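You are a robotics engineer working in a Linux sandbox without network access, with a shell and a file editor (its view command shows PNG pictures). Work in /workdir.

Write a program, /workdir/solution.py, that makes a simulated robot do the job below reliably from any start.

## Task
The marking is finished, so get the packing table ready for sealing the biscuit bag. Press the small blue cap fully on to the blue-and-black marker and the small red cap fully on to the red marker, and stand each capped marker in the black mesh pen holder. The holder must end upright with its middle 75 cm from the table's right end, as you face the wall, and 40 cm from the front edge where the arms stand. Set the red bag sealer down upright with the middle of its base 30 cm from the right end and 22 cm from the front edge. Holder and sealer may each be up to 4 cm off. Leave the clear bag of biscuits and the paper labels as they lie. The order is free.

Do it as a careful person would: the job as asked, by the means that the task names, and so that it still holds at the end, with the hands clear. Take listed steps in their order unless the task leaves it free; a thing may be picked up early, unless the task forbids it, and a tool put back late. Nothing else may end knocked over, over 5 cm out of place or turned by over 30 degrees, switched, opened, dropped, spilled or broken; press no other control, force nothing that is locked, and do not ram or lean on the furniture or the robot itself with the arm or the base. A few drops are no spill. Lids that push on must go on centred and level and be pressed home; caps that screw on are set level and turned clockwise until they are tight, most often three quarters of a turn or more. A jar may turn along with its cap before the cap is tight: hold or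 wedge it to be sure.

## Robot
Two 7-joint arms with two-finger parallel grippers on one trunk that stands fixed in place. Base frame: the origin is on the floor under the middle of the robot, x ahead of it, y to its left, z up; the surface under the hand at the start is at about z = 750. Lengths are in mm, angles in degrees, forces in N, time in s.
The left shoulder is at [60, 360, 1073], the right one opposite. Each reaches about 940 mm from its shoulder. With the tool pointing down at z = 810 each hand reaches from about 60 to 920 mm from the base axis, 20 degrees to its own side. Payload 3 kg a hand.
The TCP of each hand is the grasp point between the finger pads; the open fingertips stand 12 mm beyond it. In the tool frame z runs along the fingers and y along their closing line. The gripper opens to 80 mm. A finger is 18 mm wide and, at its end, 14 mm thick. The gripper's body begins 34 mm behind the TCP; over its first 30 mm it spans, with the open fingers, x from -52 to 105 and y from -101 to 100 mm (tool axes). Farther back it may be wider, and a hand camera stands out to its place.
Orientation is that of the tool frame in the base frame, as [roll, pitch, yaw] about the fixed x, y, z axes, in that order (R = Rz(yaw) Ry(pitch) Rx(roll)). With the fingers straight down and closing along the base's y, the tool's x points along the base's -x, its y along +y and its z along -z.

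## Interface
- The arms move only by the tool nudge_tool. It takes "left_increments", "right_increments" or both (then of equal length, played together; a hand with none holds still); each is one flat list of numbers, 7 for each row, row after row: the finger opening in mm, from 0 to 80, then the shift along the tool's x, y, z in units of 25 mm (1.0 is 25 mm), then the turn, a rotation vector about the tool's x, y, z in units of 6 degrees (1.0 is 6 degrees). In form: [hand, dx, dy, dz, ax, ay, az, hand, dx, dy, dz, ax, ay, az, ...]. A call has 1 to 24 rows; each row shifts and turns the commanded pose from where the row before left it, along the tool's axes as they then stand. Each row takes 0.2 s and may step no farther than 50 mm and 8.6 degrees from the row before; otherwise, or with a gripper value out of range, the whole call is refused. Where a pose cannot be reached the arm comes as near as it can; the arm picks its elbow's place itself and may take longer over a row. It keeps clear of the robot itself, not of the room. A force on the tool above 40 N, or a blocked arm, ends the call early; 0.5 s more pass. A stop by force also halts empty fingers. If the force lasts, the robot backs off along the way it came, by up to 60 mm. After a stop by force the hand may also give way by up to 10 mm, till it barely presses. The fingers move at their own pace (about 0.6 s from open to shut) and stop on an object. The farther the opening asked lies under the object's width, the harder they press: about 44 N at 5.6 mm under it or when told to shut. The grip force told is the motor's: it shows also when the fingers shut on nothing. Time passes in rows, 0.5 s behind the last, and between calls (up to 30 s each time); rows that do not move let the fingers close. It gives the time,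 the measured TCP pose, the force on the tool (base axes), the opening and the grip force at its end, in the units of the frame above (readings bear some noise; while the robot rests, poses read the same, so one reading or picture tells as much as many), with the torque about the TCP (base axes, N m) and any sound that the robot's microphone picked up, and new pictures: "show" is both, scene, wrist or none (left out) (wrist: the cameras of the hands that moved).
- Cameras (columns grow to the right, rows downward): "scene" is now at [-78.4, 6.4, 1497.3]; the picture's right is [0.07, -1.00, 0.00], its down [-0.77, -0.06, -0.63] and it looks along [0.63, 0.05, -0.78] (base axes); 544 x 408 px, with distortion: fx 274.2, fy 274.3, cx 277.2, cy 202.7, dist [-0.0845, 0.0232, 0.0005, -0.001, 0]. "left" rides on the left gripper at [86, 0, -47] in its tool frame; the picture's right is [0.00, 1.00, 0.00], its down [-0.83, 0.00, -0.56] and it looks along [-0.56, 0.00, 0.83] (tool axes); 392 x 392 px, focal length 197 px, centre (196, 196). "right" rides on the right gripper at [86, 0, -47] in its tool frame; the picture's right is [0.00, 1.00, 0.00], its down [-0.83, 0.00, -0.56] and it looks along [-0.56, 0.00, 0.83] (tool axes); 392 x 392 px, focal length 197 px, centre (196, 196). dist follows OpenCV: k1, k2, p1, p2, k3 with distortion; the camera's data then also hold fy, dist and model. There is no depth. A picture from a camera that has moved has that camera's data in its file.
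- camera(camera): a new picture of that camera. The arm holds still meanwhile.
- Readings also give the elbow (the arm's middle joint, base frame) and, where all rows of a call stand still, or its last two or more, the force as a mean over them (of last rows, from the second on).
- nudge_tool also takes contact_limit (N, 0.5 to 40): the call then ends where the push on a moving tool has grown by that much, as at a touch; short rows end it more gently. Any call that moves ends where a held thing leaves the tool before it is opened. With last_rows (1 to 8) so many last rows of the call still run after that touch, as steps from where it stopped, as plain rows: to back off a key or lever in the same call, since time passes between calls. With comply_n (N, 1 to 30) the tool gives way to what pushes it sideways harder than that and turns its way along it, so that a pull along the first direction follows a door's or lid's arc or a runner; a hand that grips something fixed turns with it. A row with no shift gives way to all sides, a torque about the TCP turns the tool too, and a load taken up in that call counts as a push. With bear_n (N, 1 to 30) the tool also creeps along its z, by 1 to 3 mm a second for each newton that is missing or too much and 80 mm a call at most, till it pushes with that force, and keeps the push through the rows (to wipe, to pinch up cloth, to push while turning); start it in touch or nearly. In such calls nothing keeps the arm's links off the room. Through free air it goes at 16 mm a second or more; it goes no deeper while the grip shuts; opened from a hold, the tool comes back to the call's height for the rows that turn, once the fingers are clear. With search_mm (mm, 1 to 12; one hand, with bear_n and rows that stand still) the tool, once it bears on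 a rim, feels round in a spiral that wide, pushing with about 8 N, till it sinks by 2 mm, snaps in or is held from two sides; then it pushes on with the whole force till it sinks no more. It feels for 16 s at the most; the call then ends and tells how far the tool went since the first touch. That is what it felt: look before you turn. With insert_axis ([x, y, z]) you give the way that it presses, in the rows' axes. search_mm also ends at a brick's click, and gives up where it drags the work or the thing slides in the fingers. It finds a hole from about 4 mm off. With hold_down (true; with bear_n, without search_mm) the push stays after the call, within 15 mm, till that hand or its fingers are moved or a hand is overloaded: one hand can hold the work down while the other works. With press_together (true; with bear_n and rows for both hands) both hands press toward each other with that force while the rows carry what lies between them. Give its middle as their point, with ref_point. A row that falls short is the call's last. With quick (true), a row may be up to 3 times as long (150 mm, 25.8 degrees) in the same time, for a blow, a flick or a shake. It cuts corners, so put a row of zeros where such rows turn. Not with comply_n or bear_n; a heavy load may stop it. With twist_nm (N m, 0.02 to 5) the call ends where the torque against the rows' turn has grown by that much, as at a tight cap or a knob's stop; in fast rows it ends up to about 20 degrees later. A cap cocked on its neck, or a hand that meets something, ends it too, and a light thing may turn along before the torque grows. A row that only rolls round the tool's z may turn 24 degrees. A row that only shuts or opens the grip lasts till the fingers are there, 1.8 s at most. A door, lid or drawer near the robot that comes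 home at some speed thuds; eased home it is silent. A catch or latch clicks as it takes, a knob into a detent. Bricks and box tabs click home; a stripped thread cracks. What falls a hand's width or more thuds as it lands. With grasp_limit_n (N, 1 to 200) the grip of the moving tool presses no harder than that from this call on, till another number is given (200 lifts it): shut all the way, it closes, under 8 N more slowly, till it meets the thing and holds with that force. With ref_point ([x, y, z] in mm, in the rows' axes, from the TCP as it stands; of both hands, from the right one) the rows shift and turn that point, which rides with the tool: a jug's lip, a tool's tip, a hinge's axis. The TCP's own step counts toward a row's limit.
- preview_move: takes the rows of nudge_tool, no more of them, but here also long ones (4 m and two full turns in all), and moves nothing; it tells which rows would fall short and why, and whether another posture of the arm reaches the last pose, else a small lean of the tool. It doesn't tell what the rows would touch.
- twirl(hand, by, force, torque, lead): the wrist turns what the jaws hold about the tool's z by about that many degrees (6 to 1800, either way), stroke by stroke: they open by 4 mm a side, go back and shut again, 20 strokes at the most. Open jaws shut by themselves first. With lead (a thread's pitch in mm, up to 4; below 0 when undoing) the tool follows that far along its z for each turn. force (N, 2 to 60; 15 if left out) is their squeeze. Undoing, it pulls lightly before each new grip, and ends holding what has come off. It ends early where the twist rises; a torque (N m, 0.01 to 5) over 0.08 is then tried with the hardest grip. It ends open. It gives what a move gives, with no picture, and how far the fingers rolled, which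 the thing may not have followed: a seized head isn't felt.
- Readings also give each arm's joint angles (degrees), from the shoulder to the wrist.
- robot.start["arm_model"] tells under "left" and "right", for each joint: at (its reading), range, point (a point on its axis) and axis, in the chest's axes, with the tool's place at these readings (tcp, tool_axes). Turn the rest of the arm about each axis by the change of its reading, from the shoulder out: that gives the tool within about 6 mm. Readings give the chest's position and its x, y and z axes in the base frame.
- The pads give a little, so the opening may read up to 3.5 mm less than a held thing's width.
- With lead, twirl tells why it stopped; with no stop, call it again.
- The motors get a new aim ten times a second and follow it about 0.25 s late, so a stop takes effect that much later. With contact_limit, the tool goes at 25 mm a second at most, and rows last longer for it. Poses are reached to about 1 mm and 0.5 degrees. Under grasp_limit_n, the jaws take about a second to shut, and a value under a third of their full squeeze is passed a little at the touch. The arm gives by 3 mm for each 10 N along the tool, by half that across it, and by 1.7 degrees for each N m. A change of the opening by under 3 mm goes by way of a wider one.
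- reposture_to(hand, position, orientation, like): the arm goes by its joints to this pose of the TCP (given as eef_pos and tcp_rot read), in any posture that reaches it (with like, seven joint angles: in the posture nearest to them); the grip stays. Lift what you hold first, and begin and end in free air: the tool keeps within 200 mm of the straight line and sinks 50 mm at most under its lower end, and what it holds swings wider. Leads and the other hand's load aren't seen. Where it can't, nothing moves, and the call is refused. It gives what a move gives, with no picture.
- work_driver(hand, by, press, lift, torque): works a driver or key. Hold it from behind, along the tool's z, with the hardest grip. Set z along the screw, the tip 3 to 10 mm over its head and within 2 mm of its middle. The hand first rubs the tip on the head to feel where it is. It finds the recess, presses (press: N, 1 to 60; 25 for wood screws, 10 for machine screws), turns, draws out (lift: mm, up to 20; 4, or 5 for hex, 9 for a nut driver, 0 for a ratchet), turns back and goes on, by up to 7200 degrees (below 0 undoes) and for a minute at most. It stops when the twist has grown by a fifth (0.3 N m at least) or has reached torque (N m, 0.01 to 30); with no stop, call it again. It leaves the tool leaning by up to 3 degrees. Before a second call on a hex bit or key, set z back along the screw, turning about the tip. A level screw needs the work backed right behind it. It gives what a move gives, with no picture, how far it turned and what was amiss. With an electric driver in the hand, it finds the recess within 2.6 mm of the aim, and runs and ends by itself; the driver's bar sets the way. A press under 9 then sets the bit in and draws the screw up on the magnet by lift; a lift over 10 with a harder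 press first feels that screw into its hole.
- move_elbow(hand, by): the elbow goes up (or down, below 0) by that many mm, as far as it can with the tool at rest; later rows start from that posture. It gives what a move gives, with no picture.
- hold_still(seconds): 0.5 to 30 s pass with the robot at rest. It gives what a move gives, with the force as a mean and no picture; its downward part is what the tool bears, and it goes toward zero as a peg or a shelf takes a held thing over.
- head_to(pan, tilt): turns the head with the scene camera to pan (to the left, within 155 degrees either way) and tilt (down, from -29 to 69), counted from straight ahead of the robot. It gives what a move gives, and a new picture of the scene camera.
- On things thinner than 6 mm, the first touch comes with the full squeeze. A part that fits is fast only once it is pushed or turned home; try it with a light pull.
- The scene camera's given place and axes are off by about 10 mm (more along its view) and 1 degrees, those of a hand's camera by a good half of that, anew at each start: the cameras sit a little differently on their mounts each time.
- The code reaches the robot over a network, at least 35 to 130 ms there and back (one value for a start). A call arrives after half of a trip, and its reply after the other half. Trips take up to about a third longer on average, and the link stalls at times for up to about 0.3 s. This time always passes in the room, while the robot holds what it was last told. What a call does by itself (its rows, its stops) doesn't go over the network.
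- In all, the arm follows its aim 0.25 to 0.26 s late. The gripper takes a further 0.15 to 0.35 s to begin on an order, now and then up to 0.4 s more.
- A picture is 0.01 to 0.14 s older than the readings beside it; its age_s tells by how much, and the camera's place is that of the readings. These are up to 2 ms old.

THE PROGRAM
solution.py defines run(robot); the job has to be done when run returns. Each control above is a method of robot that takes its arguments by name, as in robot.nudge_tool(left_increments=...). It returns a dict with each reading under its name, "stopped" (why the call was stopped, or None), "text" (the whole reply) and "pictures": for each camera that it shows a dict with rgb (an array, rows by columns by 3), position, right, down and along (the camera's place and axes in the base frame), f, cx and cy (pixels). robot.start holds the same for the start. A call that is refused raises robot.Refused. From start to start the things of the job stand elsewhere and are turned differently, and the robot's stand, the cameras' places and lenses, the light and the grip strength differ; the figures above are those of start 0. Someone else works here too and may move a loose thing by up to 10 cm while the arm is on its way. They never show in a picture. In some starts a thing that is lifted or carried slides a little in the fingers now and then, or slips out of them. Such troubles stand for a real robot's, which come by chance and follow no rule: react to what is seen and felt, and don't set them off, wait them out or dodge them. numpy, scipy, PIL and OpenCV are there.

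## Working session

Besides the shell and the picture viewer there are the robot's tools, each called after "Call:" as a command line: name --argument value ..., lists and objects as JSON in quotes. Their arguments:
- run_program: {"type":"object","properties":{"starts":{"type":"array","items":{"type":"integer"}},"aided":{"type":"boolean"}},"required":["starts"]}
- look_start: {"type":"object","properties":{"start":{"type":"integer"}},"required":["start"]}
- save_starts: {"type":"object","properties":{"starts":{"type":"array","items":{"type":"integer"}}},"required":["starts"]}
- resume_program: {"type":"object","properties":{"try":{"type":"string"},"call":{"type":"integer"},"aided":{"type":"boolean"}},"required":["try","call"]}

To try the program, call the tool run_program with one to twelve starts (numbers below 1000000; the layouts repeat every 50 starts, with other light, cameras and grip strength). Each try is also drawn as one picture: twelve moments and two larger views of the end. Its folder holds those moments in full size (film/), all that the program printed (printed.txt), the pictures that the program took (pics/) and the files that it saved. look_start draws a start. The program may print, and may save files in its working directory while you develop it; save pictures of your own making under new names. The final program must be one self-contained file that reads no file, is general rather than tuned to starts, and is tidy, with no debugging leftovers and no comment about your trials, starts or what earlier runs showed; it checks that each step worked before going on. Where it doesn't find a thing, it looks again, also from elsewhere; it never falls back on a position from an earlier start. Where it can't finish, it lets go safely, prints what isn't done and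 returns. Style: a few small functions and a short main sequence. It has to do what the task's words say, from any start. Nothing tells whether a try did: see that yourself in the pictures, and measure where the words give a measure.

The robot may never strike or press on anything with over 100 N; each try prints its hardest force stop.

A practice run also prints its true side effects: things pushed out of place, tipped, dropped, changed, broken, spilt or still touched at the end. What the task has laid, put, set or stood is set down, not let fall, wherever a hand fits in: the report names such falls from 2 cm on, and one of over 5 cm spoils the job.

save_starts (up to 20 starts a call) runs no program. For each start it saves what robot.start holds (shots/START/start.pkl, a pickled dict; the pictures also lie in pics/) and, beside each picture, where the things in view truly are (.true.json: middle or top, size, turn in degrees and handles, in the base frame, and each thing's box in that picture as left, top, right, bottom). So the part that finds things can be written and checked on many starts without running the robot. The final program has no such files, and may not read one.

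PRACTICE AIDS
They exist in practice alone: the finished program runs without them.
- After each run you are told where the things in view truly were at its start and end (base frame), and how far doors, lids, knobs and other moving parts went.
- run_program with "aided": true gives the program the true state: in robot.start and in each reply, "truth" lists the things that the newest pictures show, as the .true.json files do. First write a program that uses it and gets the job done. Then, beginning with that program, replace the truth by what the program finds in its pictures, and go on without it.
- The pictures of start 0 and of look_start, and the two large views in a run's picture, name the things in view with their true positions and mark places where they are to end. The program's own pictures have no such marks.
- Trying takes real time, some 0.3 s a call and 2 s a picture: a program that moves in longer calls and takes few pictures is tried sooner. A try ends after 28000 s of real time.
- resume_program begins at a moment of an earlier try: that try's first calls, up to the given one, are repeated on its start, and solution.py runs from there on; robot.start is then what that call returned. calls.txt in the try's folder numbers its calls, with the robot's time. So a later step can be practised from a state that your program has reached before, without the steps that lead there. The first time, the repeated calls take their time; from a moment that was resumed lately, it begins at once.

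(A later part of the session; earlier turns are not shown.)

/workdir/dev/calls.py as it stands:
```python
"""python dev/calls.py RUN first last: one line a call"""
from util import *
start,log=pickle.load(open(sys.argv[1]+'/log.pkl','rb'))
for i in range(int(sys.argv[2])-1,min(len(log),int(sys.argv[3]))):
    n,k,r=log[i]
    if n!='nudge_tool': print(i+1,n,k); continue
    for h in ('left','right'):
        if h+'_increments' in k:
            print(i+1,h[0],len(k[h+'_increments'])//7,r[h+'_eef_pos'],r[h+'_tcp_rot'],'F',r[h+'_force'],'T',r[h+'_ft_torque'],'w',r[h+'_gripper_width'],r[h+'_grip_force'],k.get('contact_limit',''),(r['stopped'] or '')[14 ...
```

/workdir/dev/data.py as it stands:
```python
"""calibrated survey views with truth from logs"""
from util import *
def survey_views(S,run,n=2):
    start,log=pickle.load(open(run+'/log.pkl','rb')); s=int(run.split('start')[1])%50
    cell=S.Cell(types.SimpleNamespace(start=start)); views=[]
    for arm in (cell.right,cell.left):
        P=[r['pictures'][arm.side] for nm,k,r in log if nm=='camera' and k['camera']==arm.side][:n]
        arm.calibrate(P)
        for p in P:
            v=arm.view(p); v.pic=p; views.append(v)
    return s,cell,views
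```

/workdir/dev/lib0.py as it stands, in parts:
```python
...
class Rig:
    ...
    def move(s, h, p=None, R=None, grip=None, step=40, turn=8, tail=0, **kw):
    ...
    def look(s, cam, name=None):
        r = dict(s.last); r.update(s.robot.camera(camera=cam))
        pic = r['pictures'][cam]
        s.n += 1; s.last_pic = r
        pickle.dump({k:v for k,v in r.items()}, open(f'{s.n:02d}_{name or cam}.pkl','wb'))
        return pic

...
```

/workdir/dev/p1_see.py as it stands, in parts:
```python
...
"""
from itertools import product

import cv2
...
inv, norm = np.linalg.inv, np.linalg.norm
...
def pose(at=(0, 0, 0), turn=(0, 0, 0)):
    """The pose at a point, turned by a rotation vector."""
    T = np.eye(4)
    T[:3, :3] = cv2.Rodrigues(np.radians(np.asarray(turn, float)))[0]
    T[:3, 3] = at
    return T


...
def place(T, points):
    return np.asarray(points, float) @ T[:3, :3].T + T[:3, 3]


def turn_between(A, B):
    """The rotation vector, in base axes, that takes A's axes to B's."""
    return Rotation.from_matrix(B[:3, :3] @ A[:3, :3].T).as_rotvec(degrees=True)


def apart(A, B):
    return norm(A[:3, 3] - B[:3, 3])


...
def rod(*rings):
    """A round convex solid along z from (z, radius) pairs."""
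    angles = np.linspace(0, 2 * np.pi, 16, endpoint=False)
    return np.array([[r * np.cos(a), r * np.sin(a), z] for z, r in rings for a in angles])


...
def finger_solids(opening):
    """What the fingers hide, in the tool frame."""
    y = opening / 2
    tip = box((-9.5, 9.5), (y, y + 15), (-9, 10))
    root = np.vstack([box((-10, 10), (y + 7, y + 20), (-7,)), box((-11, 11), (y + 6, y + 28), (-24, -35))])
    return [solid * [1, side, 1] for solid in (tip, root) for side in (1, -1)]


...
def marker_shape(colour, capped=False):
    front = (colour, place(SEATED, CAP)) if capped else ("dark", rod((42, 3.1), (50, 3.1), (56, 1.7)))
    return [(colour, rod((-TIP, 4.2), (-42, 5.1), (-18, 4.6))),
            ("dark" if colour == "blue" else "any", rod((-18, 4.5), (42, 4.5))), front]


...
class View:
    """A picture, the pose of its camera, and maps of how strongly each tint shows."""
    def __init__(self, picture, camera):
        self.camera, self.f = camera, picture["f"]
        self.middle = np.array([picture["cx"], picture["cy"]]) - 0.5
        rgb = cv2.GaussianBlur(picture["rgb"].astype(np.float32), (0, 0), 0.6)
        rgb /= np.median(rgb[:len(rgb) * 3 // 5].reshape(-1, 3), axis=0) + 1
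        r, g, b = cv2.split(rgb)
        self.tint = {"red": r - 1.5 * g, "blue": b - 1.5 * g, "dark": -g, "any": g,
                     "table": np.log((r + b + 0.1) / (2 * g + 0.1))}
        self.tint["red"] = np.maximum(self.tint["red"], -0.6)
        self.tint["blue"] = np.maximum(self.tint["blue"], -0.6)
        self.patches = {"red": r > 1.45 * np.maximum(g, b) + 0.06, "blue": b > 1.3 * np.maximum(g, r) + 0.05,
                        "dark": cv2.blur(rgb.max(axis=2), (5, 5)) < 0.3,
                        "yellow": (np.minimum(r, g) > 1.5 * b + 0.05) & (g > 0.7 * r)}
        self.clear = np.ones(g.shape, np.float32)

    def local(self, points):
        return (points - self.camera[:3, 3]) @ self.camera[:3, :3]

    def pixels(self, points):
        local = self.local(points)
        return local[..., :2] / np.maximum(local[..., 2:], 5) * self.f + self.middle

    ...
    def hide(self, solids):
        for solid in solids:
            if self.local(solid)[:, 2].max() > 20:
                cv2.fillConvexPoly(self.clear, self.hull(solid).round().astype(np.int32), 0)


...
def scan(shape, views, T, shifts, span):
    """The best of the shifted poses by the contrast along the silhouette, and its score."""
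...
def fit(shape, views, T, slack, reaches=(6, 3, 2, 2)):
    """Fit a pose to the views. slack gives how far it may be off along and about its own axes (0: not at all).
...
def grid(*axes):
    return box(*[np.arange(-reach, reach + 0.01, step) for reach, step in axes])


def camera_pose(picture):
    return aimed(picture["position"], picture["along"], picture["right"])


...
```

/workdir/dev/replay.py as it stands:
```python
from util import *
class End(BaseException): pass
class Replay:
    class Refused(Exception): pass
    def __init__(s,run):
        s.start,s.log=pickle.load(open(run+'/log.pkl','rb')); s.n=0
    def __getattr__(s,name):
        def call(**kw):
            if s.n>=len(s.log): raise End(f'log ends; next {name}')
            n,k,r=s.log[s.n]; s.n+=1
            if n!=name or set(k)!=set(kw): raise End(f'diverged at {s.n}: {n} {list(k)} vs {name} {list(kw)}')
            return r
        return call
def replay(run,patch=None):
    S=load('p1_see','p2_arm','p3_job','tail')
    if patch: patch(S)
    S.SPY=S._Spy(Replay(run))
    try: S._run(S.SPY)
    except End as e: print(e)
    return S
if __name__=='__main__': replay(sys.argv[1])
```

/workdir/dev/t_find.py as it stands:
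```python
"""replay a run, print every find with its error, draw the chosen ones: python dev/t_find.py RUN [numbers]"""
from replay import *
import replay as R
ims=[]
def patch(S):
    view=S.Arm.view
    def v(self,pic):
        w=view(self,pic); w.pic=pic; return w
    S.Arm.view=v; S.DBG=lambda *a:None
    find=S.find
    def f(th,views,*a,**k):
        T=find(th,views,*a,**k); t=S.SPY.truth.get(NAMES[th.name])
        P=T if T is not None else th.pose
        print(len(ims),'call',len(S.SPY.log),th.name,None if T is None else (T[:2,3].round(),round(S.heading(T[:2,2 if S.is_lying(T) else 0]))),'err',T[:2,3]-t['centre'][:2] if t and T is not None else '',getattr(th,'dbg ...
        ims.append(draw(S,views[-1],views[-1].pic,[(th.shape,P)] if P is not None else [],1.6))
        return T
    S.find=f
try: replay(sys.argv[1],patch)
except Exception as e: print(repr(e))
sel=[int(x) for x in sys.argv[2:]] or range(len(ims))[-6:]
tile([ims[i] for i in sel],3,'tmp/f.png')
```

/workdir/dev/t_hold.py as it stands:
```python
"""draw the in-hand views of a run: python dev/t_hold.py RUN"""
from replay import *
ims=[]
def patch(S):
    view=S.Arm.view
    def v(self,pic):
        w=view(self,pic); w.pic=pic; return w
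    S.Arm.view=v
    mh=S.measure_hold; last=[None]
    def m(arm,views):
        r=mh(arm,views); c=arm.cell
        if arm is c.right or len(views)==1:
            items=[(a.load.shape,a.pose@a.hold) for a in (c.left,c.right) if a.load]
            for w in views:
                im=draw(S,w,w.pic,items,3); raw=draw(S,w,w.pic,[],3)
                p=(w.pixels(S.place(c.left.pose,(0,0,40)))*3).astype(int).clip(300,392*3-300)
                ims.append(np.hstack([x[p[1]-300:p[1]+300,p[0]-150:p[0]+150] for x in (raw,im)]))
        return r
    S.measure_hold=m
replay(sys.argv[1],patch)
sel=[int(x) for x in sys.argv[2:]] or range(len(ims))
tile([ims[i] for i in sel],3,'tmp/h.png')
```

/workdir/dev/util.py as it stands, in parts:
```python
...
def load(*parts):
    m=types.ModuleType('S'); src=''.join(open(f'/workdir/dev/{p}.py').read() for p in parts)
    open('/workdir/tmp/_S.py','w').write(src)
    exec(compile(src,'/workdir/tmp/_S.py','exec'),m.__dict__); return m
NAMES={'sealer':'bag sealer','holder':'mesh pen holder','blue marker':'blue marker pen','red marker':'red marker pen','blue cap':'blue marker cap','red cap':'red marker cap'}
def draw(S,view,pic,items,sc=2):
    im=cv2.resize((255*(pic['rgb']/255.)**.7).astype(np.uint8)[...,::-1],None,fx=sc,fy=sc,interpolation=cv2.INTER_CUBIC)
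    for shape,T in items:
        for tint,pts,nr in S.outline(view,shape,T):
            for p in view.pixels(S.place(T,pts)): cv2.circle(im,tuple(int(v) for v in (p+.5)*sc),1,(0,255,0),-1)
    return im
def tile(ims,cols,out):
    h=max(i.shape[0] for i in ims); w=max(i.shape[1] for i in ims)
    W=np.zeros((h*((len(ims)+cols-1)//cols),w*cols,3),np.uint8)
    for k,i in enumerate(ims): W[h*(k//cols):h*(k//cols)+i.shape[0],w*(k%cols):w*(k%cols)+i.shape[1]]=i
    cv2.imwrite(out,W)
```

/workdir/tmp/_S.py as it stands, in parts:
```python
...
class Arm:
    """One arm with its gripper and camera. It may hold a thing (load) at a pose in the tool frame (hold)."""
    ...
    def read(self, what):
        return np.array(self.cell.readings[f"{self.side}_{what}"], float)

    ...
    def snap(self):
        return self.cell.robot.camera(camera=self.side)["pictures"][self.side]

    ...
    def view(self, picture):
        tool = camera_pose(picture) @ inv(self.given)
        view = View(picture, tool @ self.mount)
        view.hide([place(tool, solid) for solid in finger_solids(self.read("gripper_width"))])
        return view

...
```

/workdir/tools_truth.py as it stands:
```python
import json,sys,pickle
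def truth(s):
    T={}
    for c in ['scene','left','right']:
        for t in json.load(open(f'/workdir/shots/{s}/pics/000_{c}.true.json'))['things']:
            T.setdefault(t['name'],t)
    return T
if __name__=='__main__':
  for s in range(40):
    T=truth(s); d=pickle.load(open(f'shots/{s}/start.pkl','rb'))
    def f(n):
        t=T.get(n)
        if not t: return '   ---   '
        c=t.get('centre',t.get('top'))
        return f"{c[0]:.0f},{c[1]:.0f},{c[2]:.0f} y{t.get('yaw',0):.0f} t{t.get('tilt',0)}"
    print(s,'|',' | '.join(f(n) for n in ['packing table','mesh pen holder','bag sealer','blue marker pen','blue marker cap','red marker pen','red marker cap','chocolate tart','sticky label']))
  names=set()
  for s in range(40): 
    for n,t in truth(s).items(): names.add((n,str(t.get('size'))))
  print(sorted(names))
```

View /workdir/tmp/f.png

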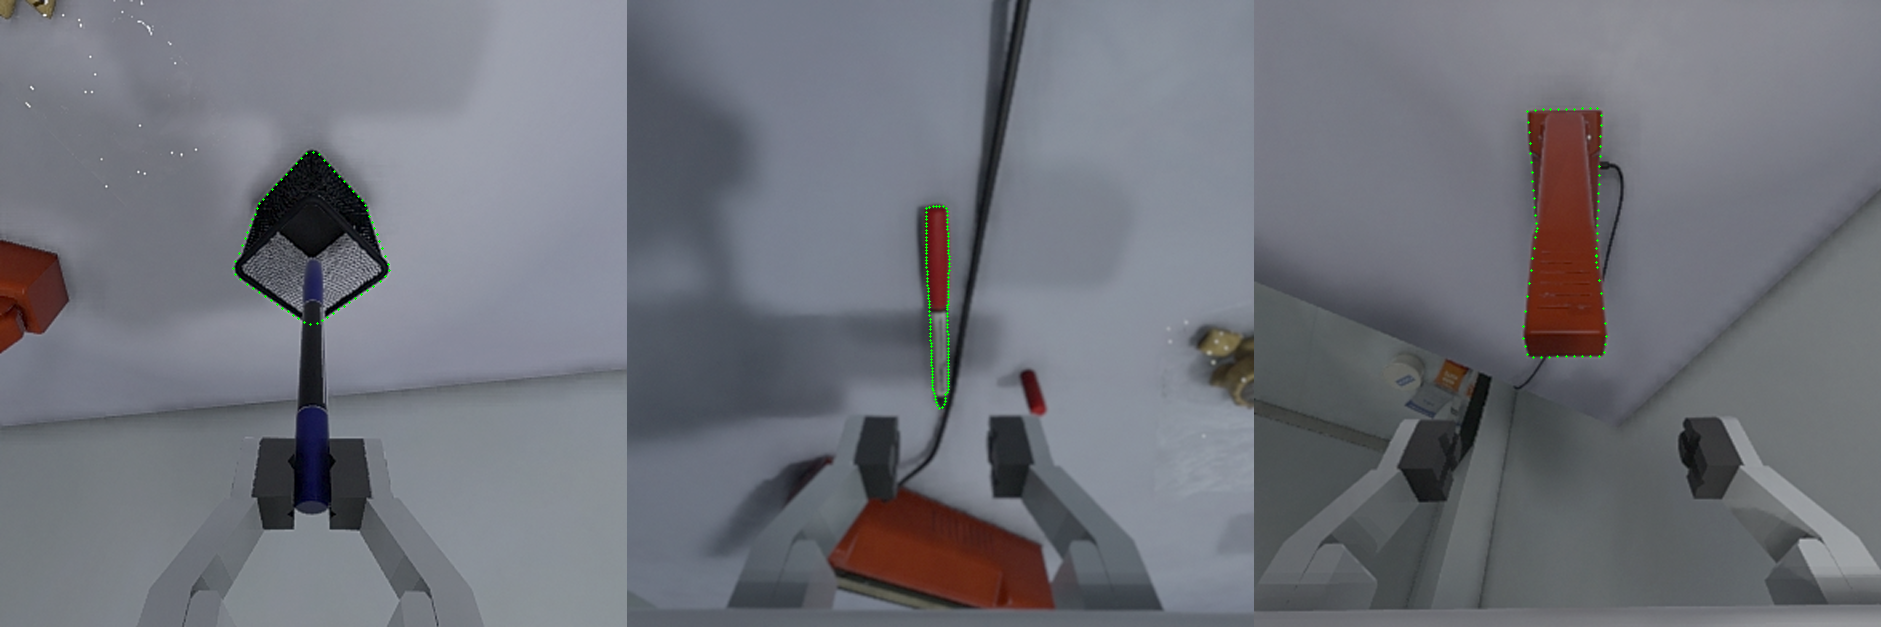

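```bash
cd /workdir
cat > dev/e8.py <<'E'
def run(robot):
    g = Rig(robot); g.grip['right']=0
    for i in range(10):
        r=g.move('right', g.cmd['right'][0]+[-19,0,0], step=10, tail=2); g.look('right')
        t=[t for t in g.last_pic['truth'] if t['name']=='bag sealer']
        print(r['right_eef_pos'], r['right_mean force'], r['right_ft_torque'], r['right_gripper_width'], t and (t[0]['centre'],t[0].get('yaw'),t[0].get('tilt')))
    g.look('scene')
E
cat dev/lib0.py dev/e8.py > solution.py; sed -n 124,127p runs/015_start8/calls.txt
```

```text
124 215.3 s nudge_tool
125 216.4 s nudge_tool
126 218.7 s nudge_tool
127 218.8 s camera
```

Call:
resume_program --try "015_start8" --call 125 --aided true

```text
start 8: the program ran to its end; ended at 229 s after 21 calls; force stops 0; side effects: none; picture: runs/016_start8/film.png
truly, at the start (base frame, mm): mesh pen holder middle [749.0, 348.0, 796.0], turned 109.0 degrees; packing table top [740.0, 50.0, 750.0], turned -90.0 degrees; blue marker pen middle [455.0, 130.0, 755.0], turned -90.0 degrees; red marker pen middle [585.0, -200.0, 755.0], turned -90.0 degrees; bag sealer middle [830.0, -320.0, 789.0], turned -58.0 degrees; sticky label middle [619.0, 237.0, 752.0], turned -59.0 degrees; backing paper middle [619.0, 237.0, 750.0], turned -59.0 degrees; blue marker cap middle [650.0, 150.0, 763.0], turned -90.0 degrees; sealer arm middle [793.0, -260.0, 920.0], turned to 0.1 degrees (shut 0.0, open 70.0); red marker cap middle [620.0, -150.0, 763.0], turned -90.0 degrees; pillow biscuit middle [590.0, 16.0, 767.0], turned 23.0 degrees; pillow biscuit middle [594.0, -56.0, 755.0], turned -102.0 degrees; chocolate tart middle [604.0, 18.0, 756.0], turned -72.0 degrees; chocolate tart middle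 [610.0, -32.0, 766.0], turned -33.0 degrees; pillow biscuit middle [559.0, 21.0, 755.0], turned -69.0 degrees; pillow biscuit middle [577.0, 15.0, 755.0], turned 16.0 degrees
truly, at the end (base frame, mm): mesh pen holder middle [800.0, 129.0, 796.0], turned 109.0 degrees; packing table top [740.0, 50.0, 750.0], turned -90.0 degrees; blue marker pen middle [765.0, 146.0, 818.0], turned 126.0 degrees; red marker pen middle [786.0, 99.0, 819.0], turned -23.0 degrees; bag sealer middle [824.0, -314.0, 789.0], turned -60.0 degrees; sealer arm middle [790.0, -255.0, 919.0], turned to 1.0 degrees (shut 0.0, open 70.0); chocolate tart middle [610.0, -32.0, 766.0], turned -33.0 degrees; pillow biscuit middle [634.0, -20.0, 755.0], turned -60.0 degrees; pillow biscuit middle [584.0, -6.0, 765.0], turned 32.0 degrees; pillow biscuit middle [604.0, -10.0, 755.0], turned 20.0 degrees; pillow biscuit middle [622.0, -5.0, 755.0], turned -2.0 degrees; biscuit bag middle [657.0, 1.0, 755.0]; pillow biscuit middle [582.0, 0.0, 755.0], turned 27.0 degrees; pillow biscuit middle [637.0, 4.0, 755.0], turned -52.0 degrees; pillow biscuit middle [590.0, 16.0, 767.0], turned 23.0 degrees; chocolate tart middle [604.0, 18.0, 756.0], turned -72.0 degrees
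truly, parts that move: sealer arm turns from 0 (shut) to 70 (open) degrees: 0.1 at the start, 0.1 to 1.7 on the way, 1 at the end
STOP nudge_tool stopped in row 4 (right hand): the held thing left the tool; the commanded pose is now the measured one
[795.2, -283.9, 1044.9] [2.66, -2.8, 4.16] [-0.01, 0.02, -0.02] 0.1 ([824.0, -314.0, 789.0], -60.0, 0)
[776.3, -284.9, 1044.8] [-0.12, 0.05, 0.08] [0.0, 0.0, 0.0] 0.1 ([824.0, -314.0, 789.0], -60.0, 0)
[756.7, -284.7, 1044.9] [0.03, -0.16, -0.02] [0.01, 0.0, -0.01] 0.1 ([824.0, -314.0, 789.0], -60.0, 0)
[738.7, -284.6, 1043.8] [0.0, -0.02, 0.09] [0.03, -0.01, -0.01] 0.1 ([824.0, -314.0, 789.0], -60.0, 0)
[719.0, -284.8, 1043.8] [-0.28, -0.34, -0.09] [0.01, 0.01, 0.01] 0.1 ([824.0, -314.0, 789.0], -60.0, 0)
[700.2, -284.5, 1042.6] [-0.24, 0.13, 0.04] [0.0, -0.02, -0.02] 0.1 ([824.0, -314.0, 789.0], -60.0, 0)
[681.0, -284.6, 1043.3] [-0.23, -0.01, -0.06] [-0.01, -0.02, -0.02] 0.1 ([824.0, -314.0, 789.0], -60.0, 0)
[663.2, -284.9, 1043.2] [-0.02, 0.06, -0.04] [0.02, -0.03, 0.0] 0.1 ([824.0, -314.0, 789.0], -60.0, 0)
[643.5, -284.4, 1043.4] [0.07, 0.02, 0.09] [-0.02, -0.07, -0.01] 0.1 ([824.0, -314.0, 789.0], -60.0, 0)
[624.9, -285.3, 1044.7] [-0.15, -0.03, -0.21] [0.0, 0.01, 0.01] 0.1 ([824.0, -314.0, 789.0], -60.0, 0)
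```

```bash
cd /workdir
cat > dev/t_insp.py <<'E'
from replay import *
def collect(run):
    out=[]
    def patch(S):
        look=S.Arm.look; S.DBG=lambda *a:None; S.print=lambda *a:None
        def lk(self):
            pic=self.snap(); c=self.cell
            if c.left.load and c.right.load:
                if not out or len(out[-1]['shots'])==6: out.append(dict(run=run,shots=[],colour=c.left.load.colour,hold={a.side:a.hold for a in (c.left,c.right)}))
                tool=S.camera_pose(pic)@S.inv(self.given)
                out[-1]['shots'].append(dict(side=self.side,pic=pic,cam=tool@self.mount,tool={a.side:a.pose for a in (c.left,c.right)},truth=dict(S.SPY.truth)))
            return self.view(pic)
        S.Arm.look=lk
    try: replay(run,patch)
    except Exception as e: print(repr(e))
    return out
if __name__=='__main__':
    D=[d for run in sorted(glob.glob(sys.argv[1])) for d in collect(run)]
    pickle.dump(D,open(sys.argv[2],'wb')); print(len(D))
E
cp dev/p1_see.py tmp/p1_015.py; cp dev/p3_job.py tmp/p3_015.py
python dev/t_insp.py 'runs/015*' tmp/insp.pkl
cat > tmp/d4.py <<'E'
import sys; sys.path.insert(0,'dev')
from util import *
S=load('p1_see'); D=pickle.load(open('tmp/insp.pkl','rb')); ims=[]
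for d in [D[int(i)] for i in sys.argv[1:]]:
    for s in d['shots']:
        v=S.View(s['pic'],s['cam']); o='right' if s['side']=='left' else 'left'
        T=s['tool'][o]@d['hold'][o]; im=draw(S,v,s['pic'],[],3)
        p=(v.pixels(S.place(T,(0,0,20 if o=='right' else 0)))*3).astype(int).clip(170,392*3-170)
        ims.append(im[p[1]-170:p[1]+170,p[0]-150:p[0]+150])
tile(ims,6,'tmp/f.png')
E
python tmp/d4.py 0 1 4 5
```

```text
Setback('the red marker was missed')
Setback('the holder is not where it was')
Setback('the red cap did not go on')
Setback('the sealer slipped out of the fingers')
14
```

View /workdir/tmp/f.png

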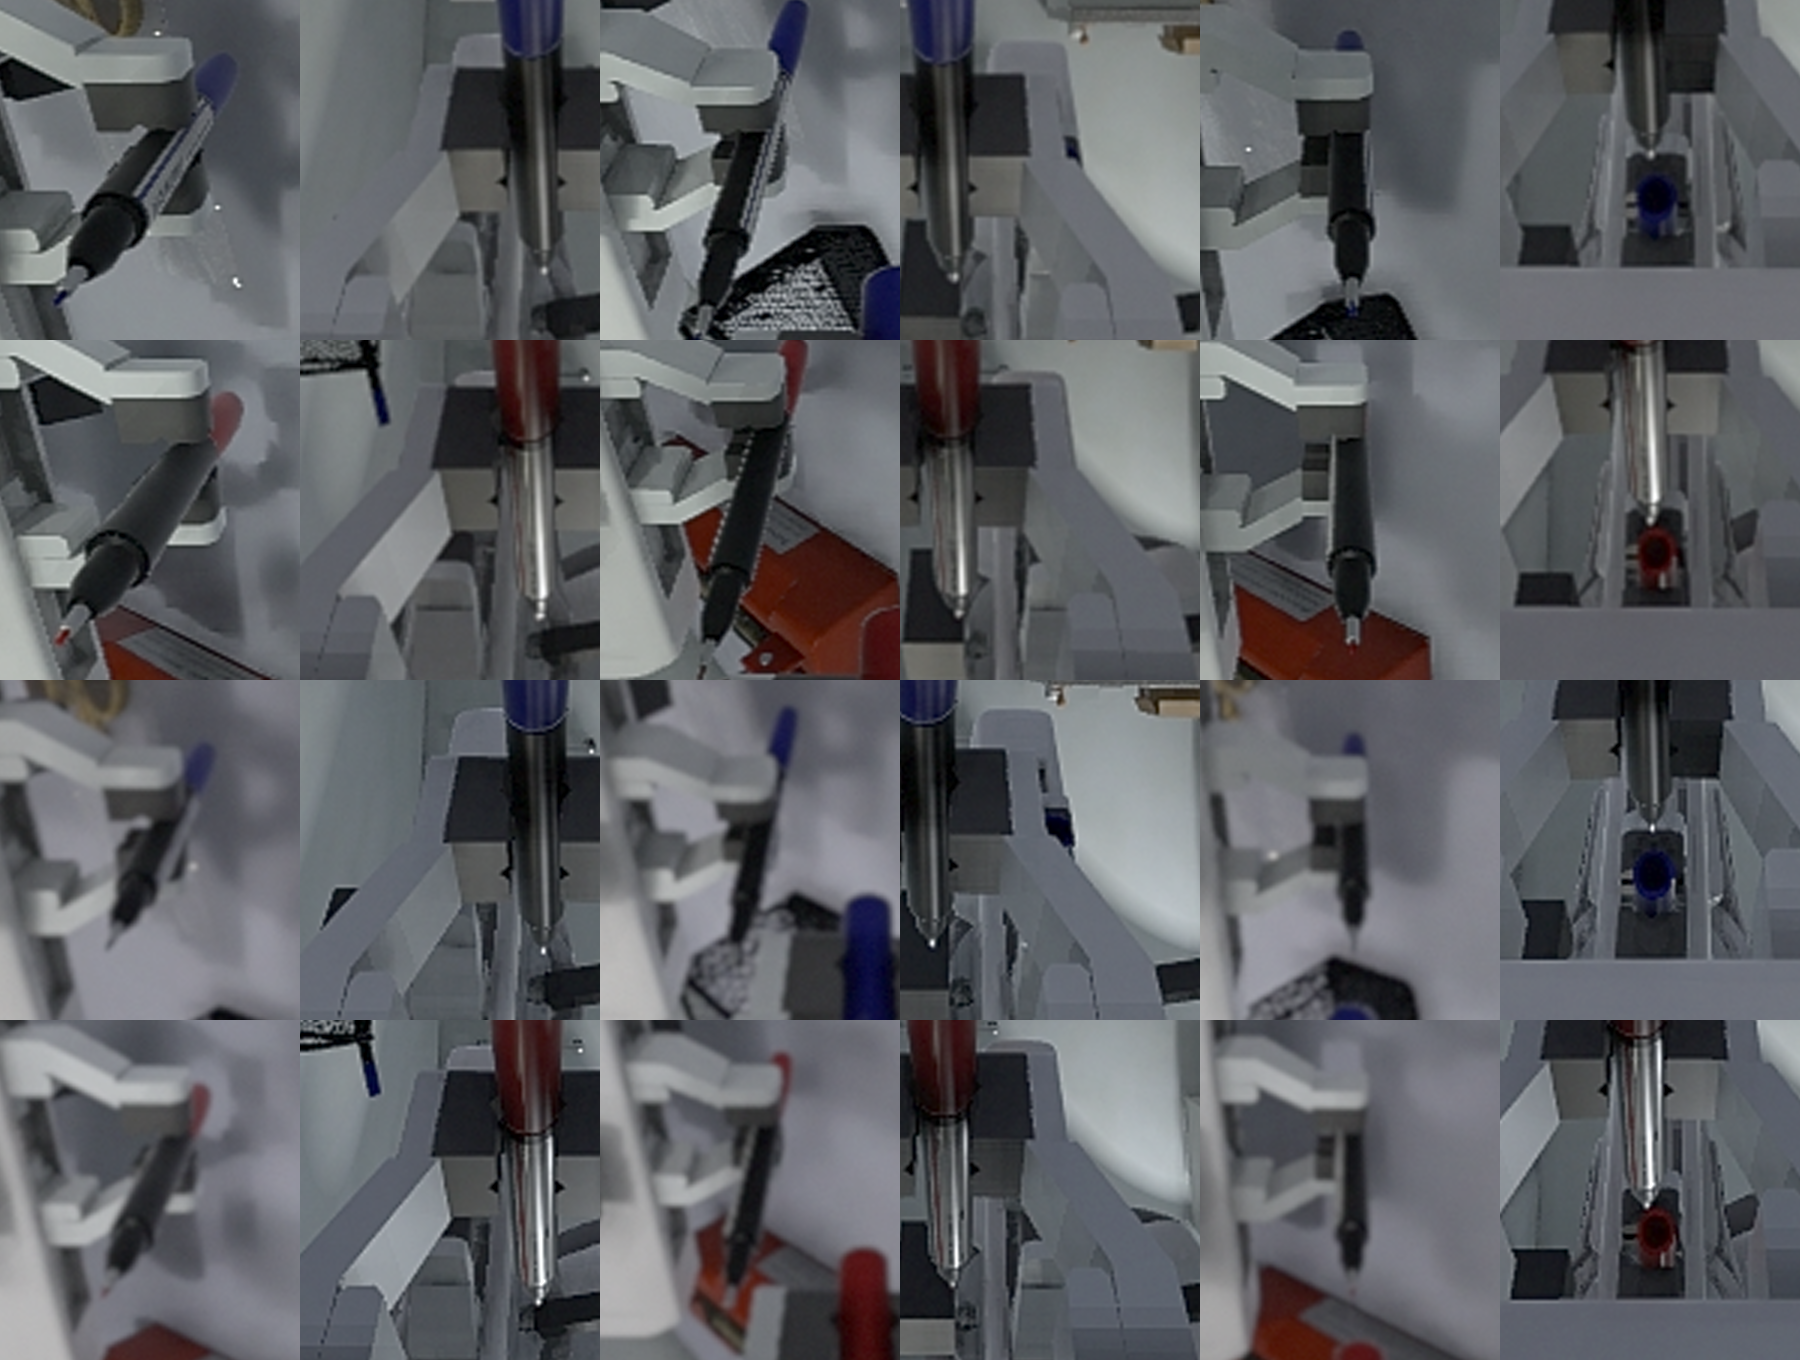

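```bash
cd /workdir; python - <<'E'
s=open('dev/p1_see.py').read()
s=s.replace("from itertools import product\n","from copy import copy\nfrom itertools import product\n")
s=s.replace('''    def local(self, points):''','''    def relative_to(self, frame):
        view = copy(self)
        view.camera = inv(frame) @ self.camera
        return view

    def local(self, points):''')
s=s.replace('''            ("dark" if colour == "blue" else "any", rod((-18, 4.5), (42, 4.5))), front]''','''            ("any", rod((-18, 4.5), (42, 4.5))), front]''')
s=s.replace('"dark": -g, "any": g,','"dark": -(r + g + b) / 3, "any": g,')
s+='''

def find_hold(shape, views, hold):
    """How a rod that may have slid sits between the fingers, from views in the tool frame; None if unclear."""
    shifts = grid((10, 2), (0, 1), (10, 2))
    starts = [(scan(shape, views, pose(turn=Y * angle) @ hold, shifts, 1.5), angle) for angle in range(-30, 31, 3)]
    (_, best), _ = max(starts, key=lambda s: s[0][0] * (1 - abs(s[1]) / 150 - apart(s[0][1], hold) / 100))
    fits = [fit(shape, views, T, (5, 0.2, 6, 0.1, 8, 0), (3, 2, 2)) for T in (hold, best)]
    T, share, count = fits[1] if fits[1][2] > 1.1 * fits[0][2] else fits[0]
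    find_hold.dbg = (round(share, 2), count, fits[1][2] > 1.1 * fits[0][2])
    return T if share > 0.4 else None
'''
open('dev/p1_see.py','w').write(s)
E
cat > dev/t_meas.py <<'E'
from util import *
S=load('p1_see'); D=pickle.load(open(sys.argv[1],'rb')); ims=[]; rng=np.random.default_rng(0)
off=float(sys.argv[2]); show=[int(x) for x in sys.argv[3:]]
for i,d in enumerate(D):
    V=[]
    for s in d['shots']:
        v=S.View(s['pic'],s['cam']); v.pic=s['pic']; v.tool=s['tool']; v.side=s['side']
        o='right' if s['side']=='left' else 'left'
        v.hide([S.place(s['tool'][v.side],x) for x in S.finger_solids(9)])
        near=S.place(S.inv(s['tool'][o]),s['cam'][:3,3])[1]>0
        v.hide([S.place(s['tool'][o],x) for x in S.finger_solids(9) if (x[:,1].mean()>0)==near])
        V.append(v)
    out=f"{i} {d['run'][-6:]} {d['colour']}"; H={}
    for side,shape,views,nm,z in (('right',S.marker_shape(d['colour']),[V[0],V[4]],' marker',60),('left',[(d['colour'],S.CAP)],[V[4],V[5]],' cap',13)):
        h0=d['hold'][side]; h=S.pose(rng.uniform(-1,1,3)*[off,0,off],S.Y*rng.uniform(-2,2)*off)@h0
        t0=time.time(); h=S.find_hold(shape,[v.relative_to(v.tool[side]) for v in views],h)
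        if h is None: out+=f' | none {S.find_hold.dbg}'; H[side]=(shape,h0); continue
        H[side]=(shape,h); T=V[5].tool[side]@h; t=d['shots'][5]['truth'][NAMES[d['colour']+nm]]
        e=S.inv(h0)@h
        out+=f" | end {S.place(e,(0,0,z))-(0,0,z)} ang {S.turn_between(np.eye(4),e)[1]:.1f} err {(T[:3,3]-t['centre'])@T[:3,:3]} {S.find_hold.dbg[0]} {S.find_hold.dbg[1]}"
    print(out)
    if i in show:
        for v in (V[0],V[4],V[5]):
            im=draw(S,v,v.pic,[(H[k][0],v.tool[k]@H[k][1]) for k in H],3)
            p=(v.pixels(S.place(v.tool['left'],(0,0,45)))*3).astype(int).clip(250,392*3-250)
            ims.append(im[p[1]-250:p[1]+250,p[0]-200:p[0]+100] if v is V[0] else im[p[1]-250:p[1]+250,p[0]-150:p[0]+150])
if ims: tile(ims,6,'tmp/f.png')
E
python dev/t_meas.py tmp/insp.pkl 0 0 1 4 5
```

```text
0 start1 blue | end [ 0.2 -0.   1.2] ang -0.2 err [0.4 0.  2.7] 0.7 100 | end [ 0.5 -0.1 -1.2] ang -1.1 err [ 0.3 -0.5 -1.3] 0.85 40
1 start1 red | end [-0.2  0.2 -0.8] ang -0.1 err [-0.6  0.1  1.1] 0.92 152 | end [ 0.  -0.  -1.9] ang -5.0 err [ 0.9 -0.8 -0.5] 0.8 35
2 start2 blue | end [-0.1 -0.1 -2.4] ang -0.9 err [ 0.3 -0.4  1.5] 0.91 105 | end [ 1.2 -0.2 -0.7] ang -2.3 err [-0.1 -0.1 -1. ] 0.91 48
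3 start3 blue | end [0.4 0.2 1.3] ang -0.4 err [ 0.3 -0.3  3.4] 0.85 112 | end [ 1.  -0.5 -1.7] ang -3.3 err [ 1.5 -0.1 -2.1] 0.89 47
4 start4 blue | end [ 0.1  1.  -3. ] ang 0.7 err [0.4 0.3 0.9] 0.79 84 | end [ 0.1 -0.3 -0.7] ang -0.3 err [-1.1 -0.4 -0.1] 0.89 39
5 start4 red | end [-0.   0.8 -0.9] ang -0.2 err [0.7 0.8 0.4] 0.81 96 | end [ 0.7 -0.4 -0.7] ang -1.8 err [-1.4  0.1 -0.4] 0.9 37
6 start5 blue | end [-0.6 -0.9  1.2] ang 0.0 err [-0.6  0.1  3.5] 0.79 104 | end [ 1.4  0.3 -2.2] ang -5.2 err [ 1.1  0.5 -2. ] 0.88 44
7 start5 red | end [-1.5  1.3 -2.7] ang -0.9 err [ 0.7  1.1 -1.4] 0.81 112 | end [-2.3  0.  -1.8] ang -6.2 err [ 1.9  0.3 -2.6] 0.91 39
8 start6 blue | end [ 0.8  1.8 -2.6] ang -0.2 err [ 0.5  2.4 -0.8] 0.71 99 | end [ 0.1 -0.3 -0.5] ang -5.7 err [ 0.8  0.2 -0.1] 0.88 45
9 start6 red | end [ 0.3  1.5 -1.5] ang -0.3 err [ 0.2  1.3 -0.2] 0.86 136 | end [ 1.4 -0.1 -0.6] ang -4.3 err [ 0.2  0.3 -0.1] 0.84 41
10 start7 blue | end [0.9 1.7 0.7] ang -0.1 err [0.1 0.8 2.1] 0.91 123 | end [ 0.2 -0.2 -2.2] ang -4.3 err [ 0.4 -0.1 -1.9] 0.89 39
11 start7 red | end [ 0.3 -0.7  1.2] ang -0.3 err [-0. -0.  3.] 0.93 128 | end [ 0.4 -0.8  1.6] ang 1.0 err [-0.2 -0.5  1.7] 0.5 26
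12 start8 blue | end [0.4 0.4 0.8] ang -0.2 err [0.5 0.4 1.7] 0.88 135 | end [-0.2 -0.7 -0.2] ang 1.4 err [-1.3 -0.2  0.1] 0.98 44
13 start8 red | end [ 0.4  0.7 -0.5] ang -0.1 err [-0.4  0.9  1. ] 0.94 133 | end [-1.6 -0.8  0.3] ang 0.7 err [-2.  -0.9  0.6] 0.93 42
```

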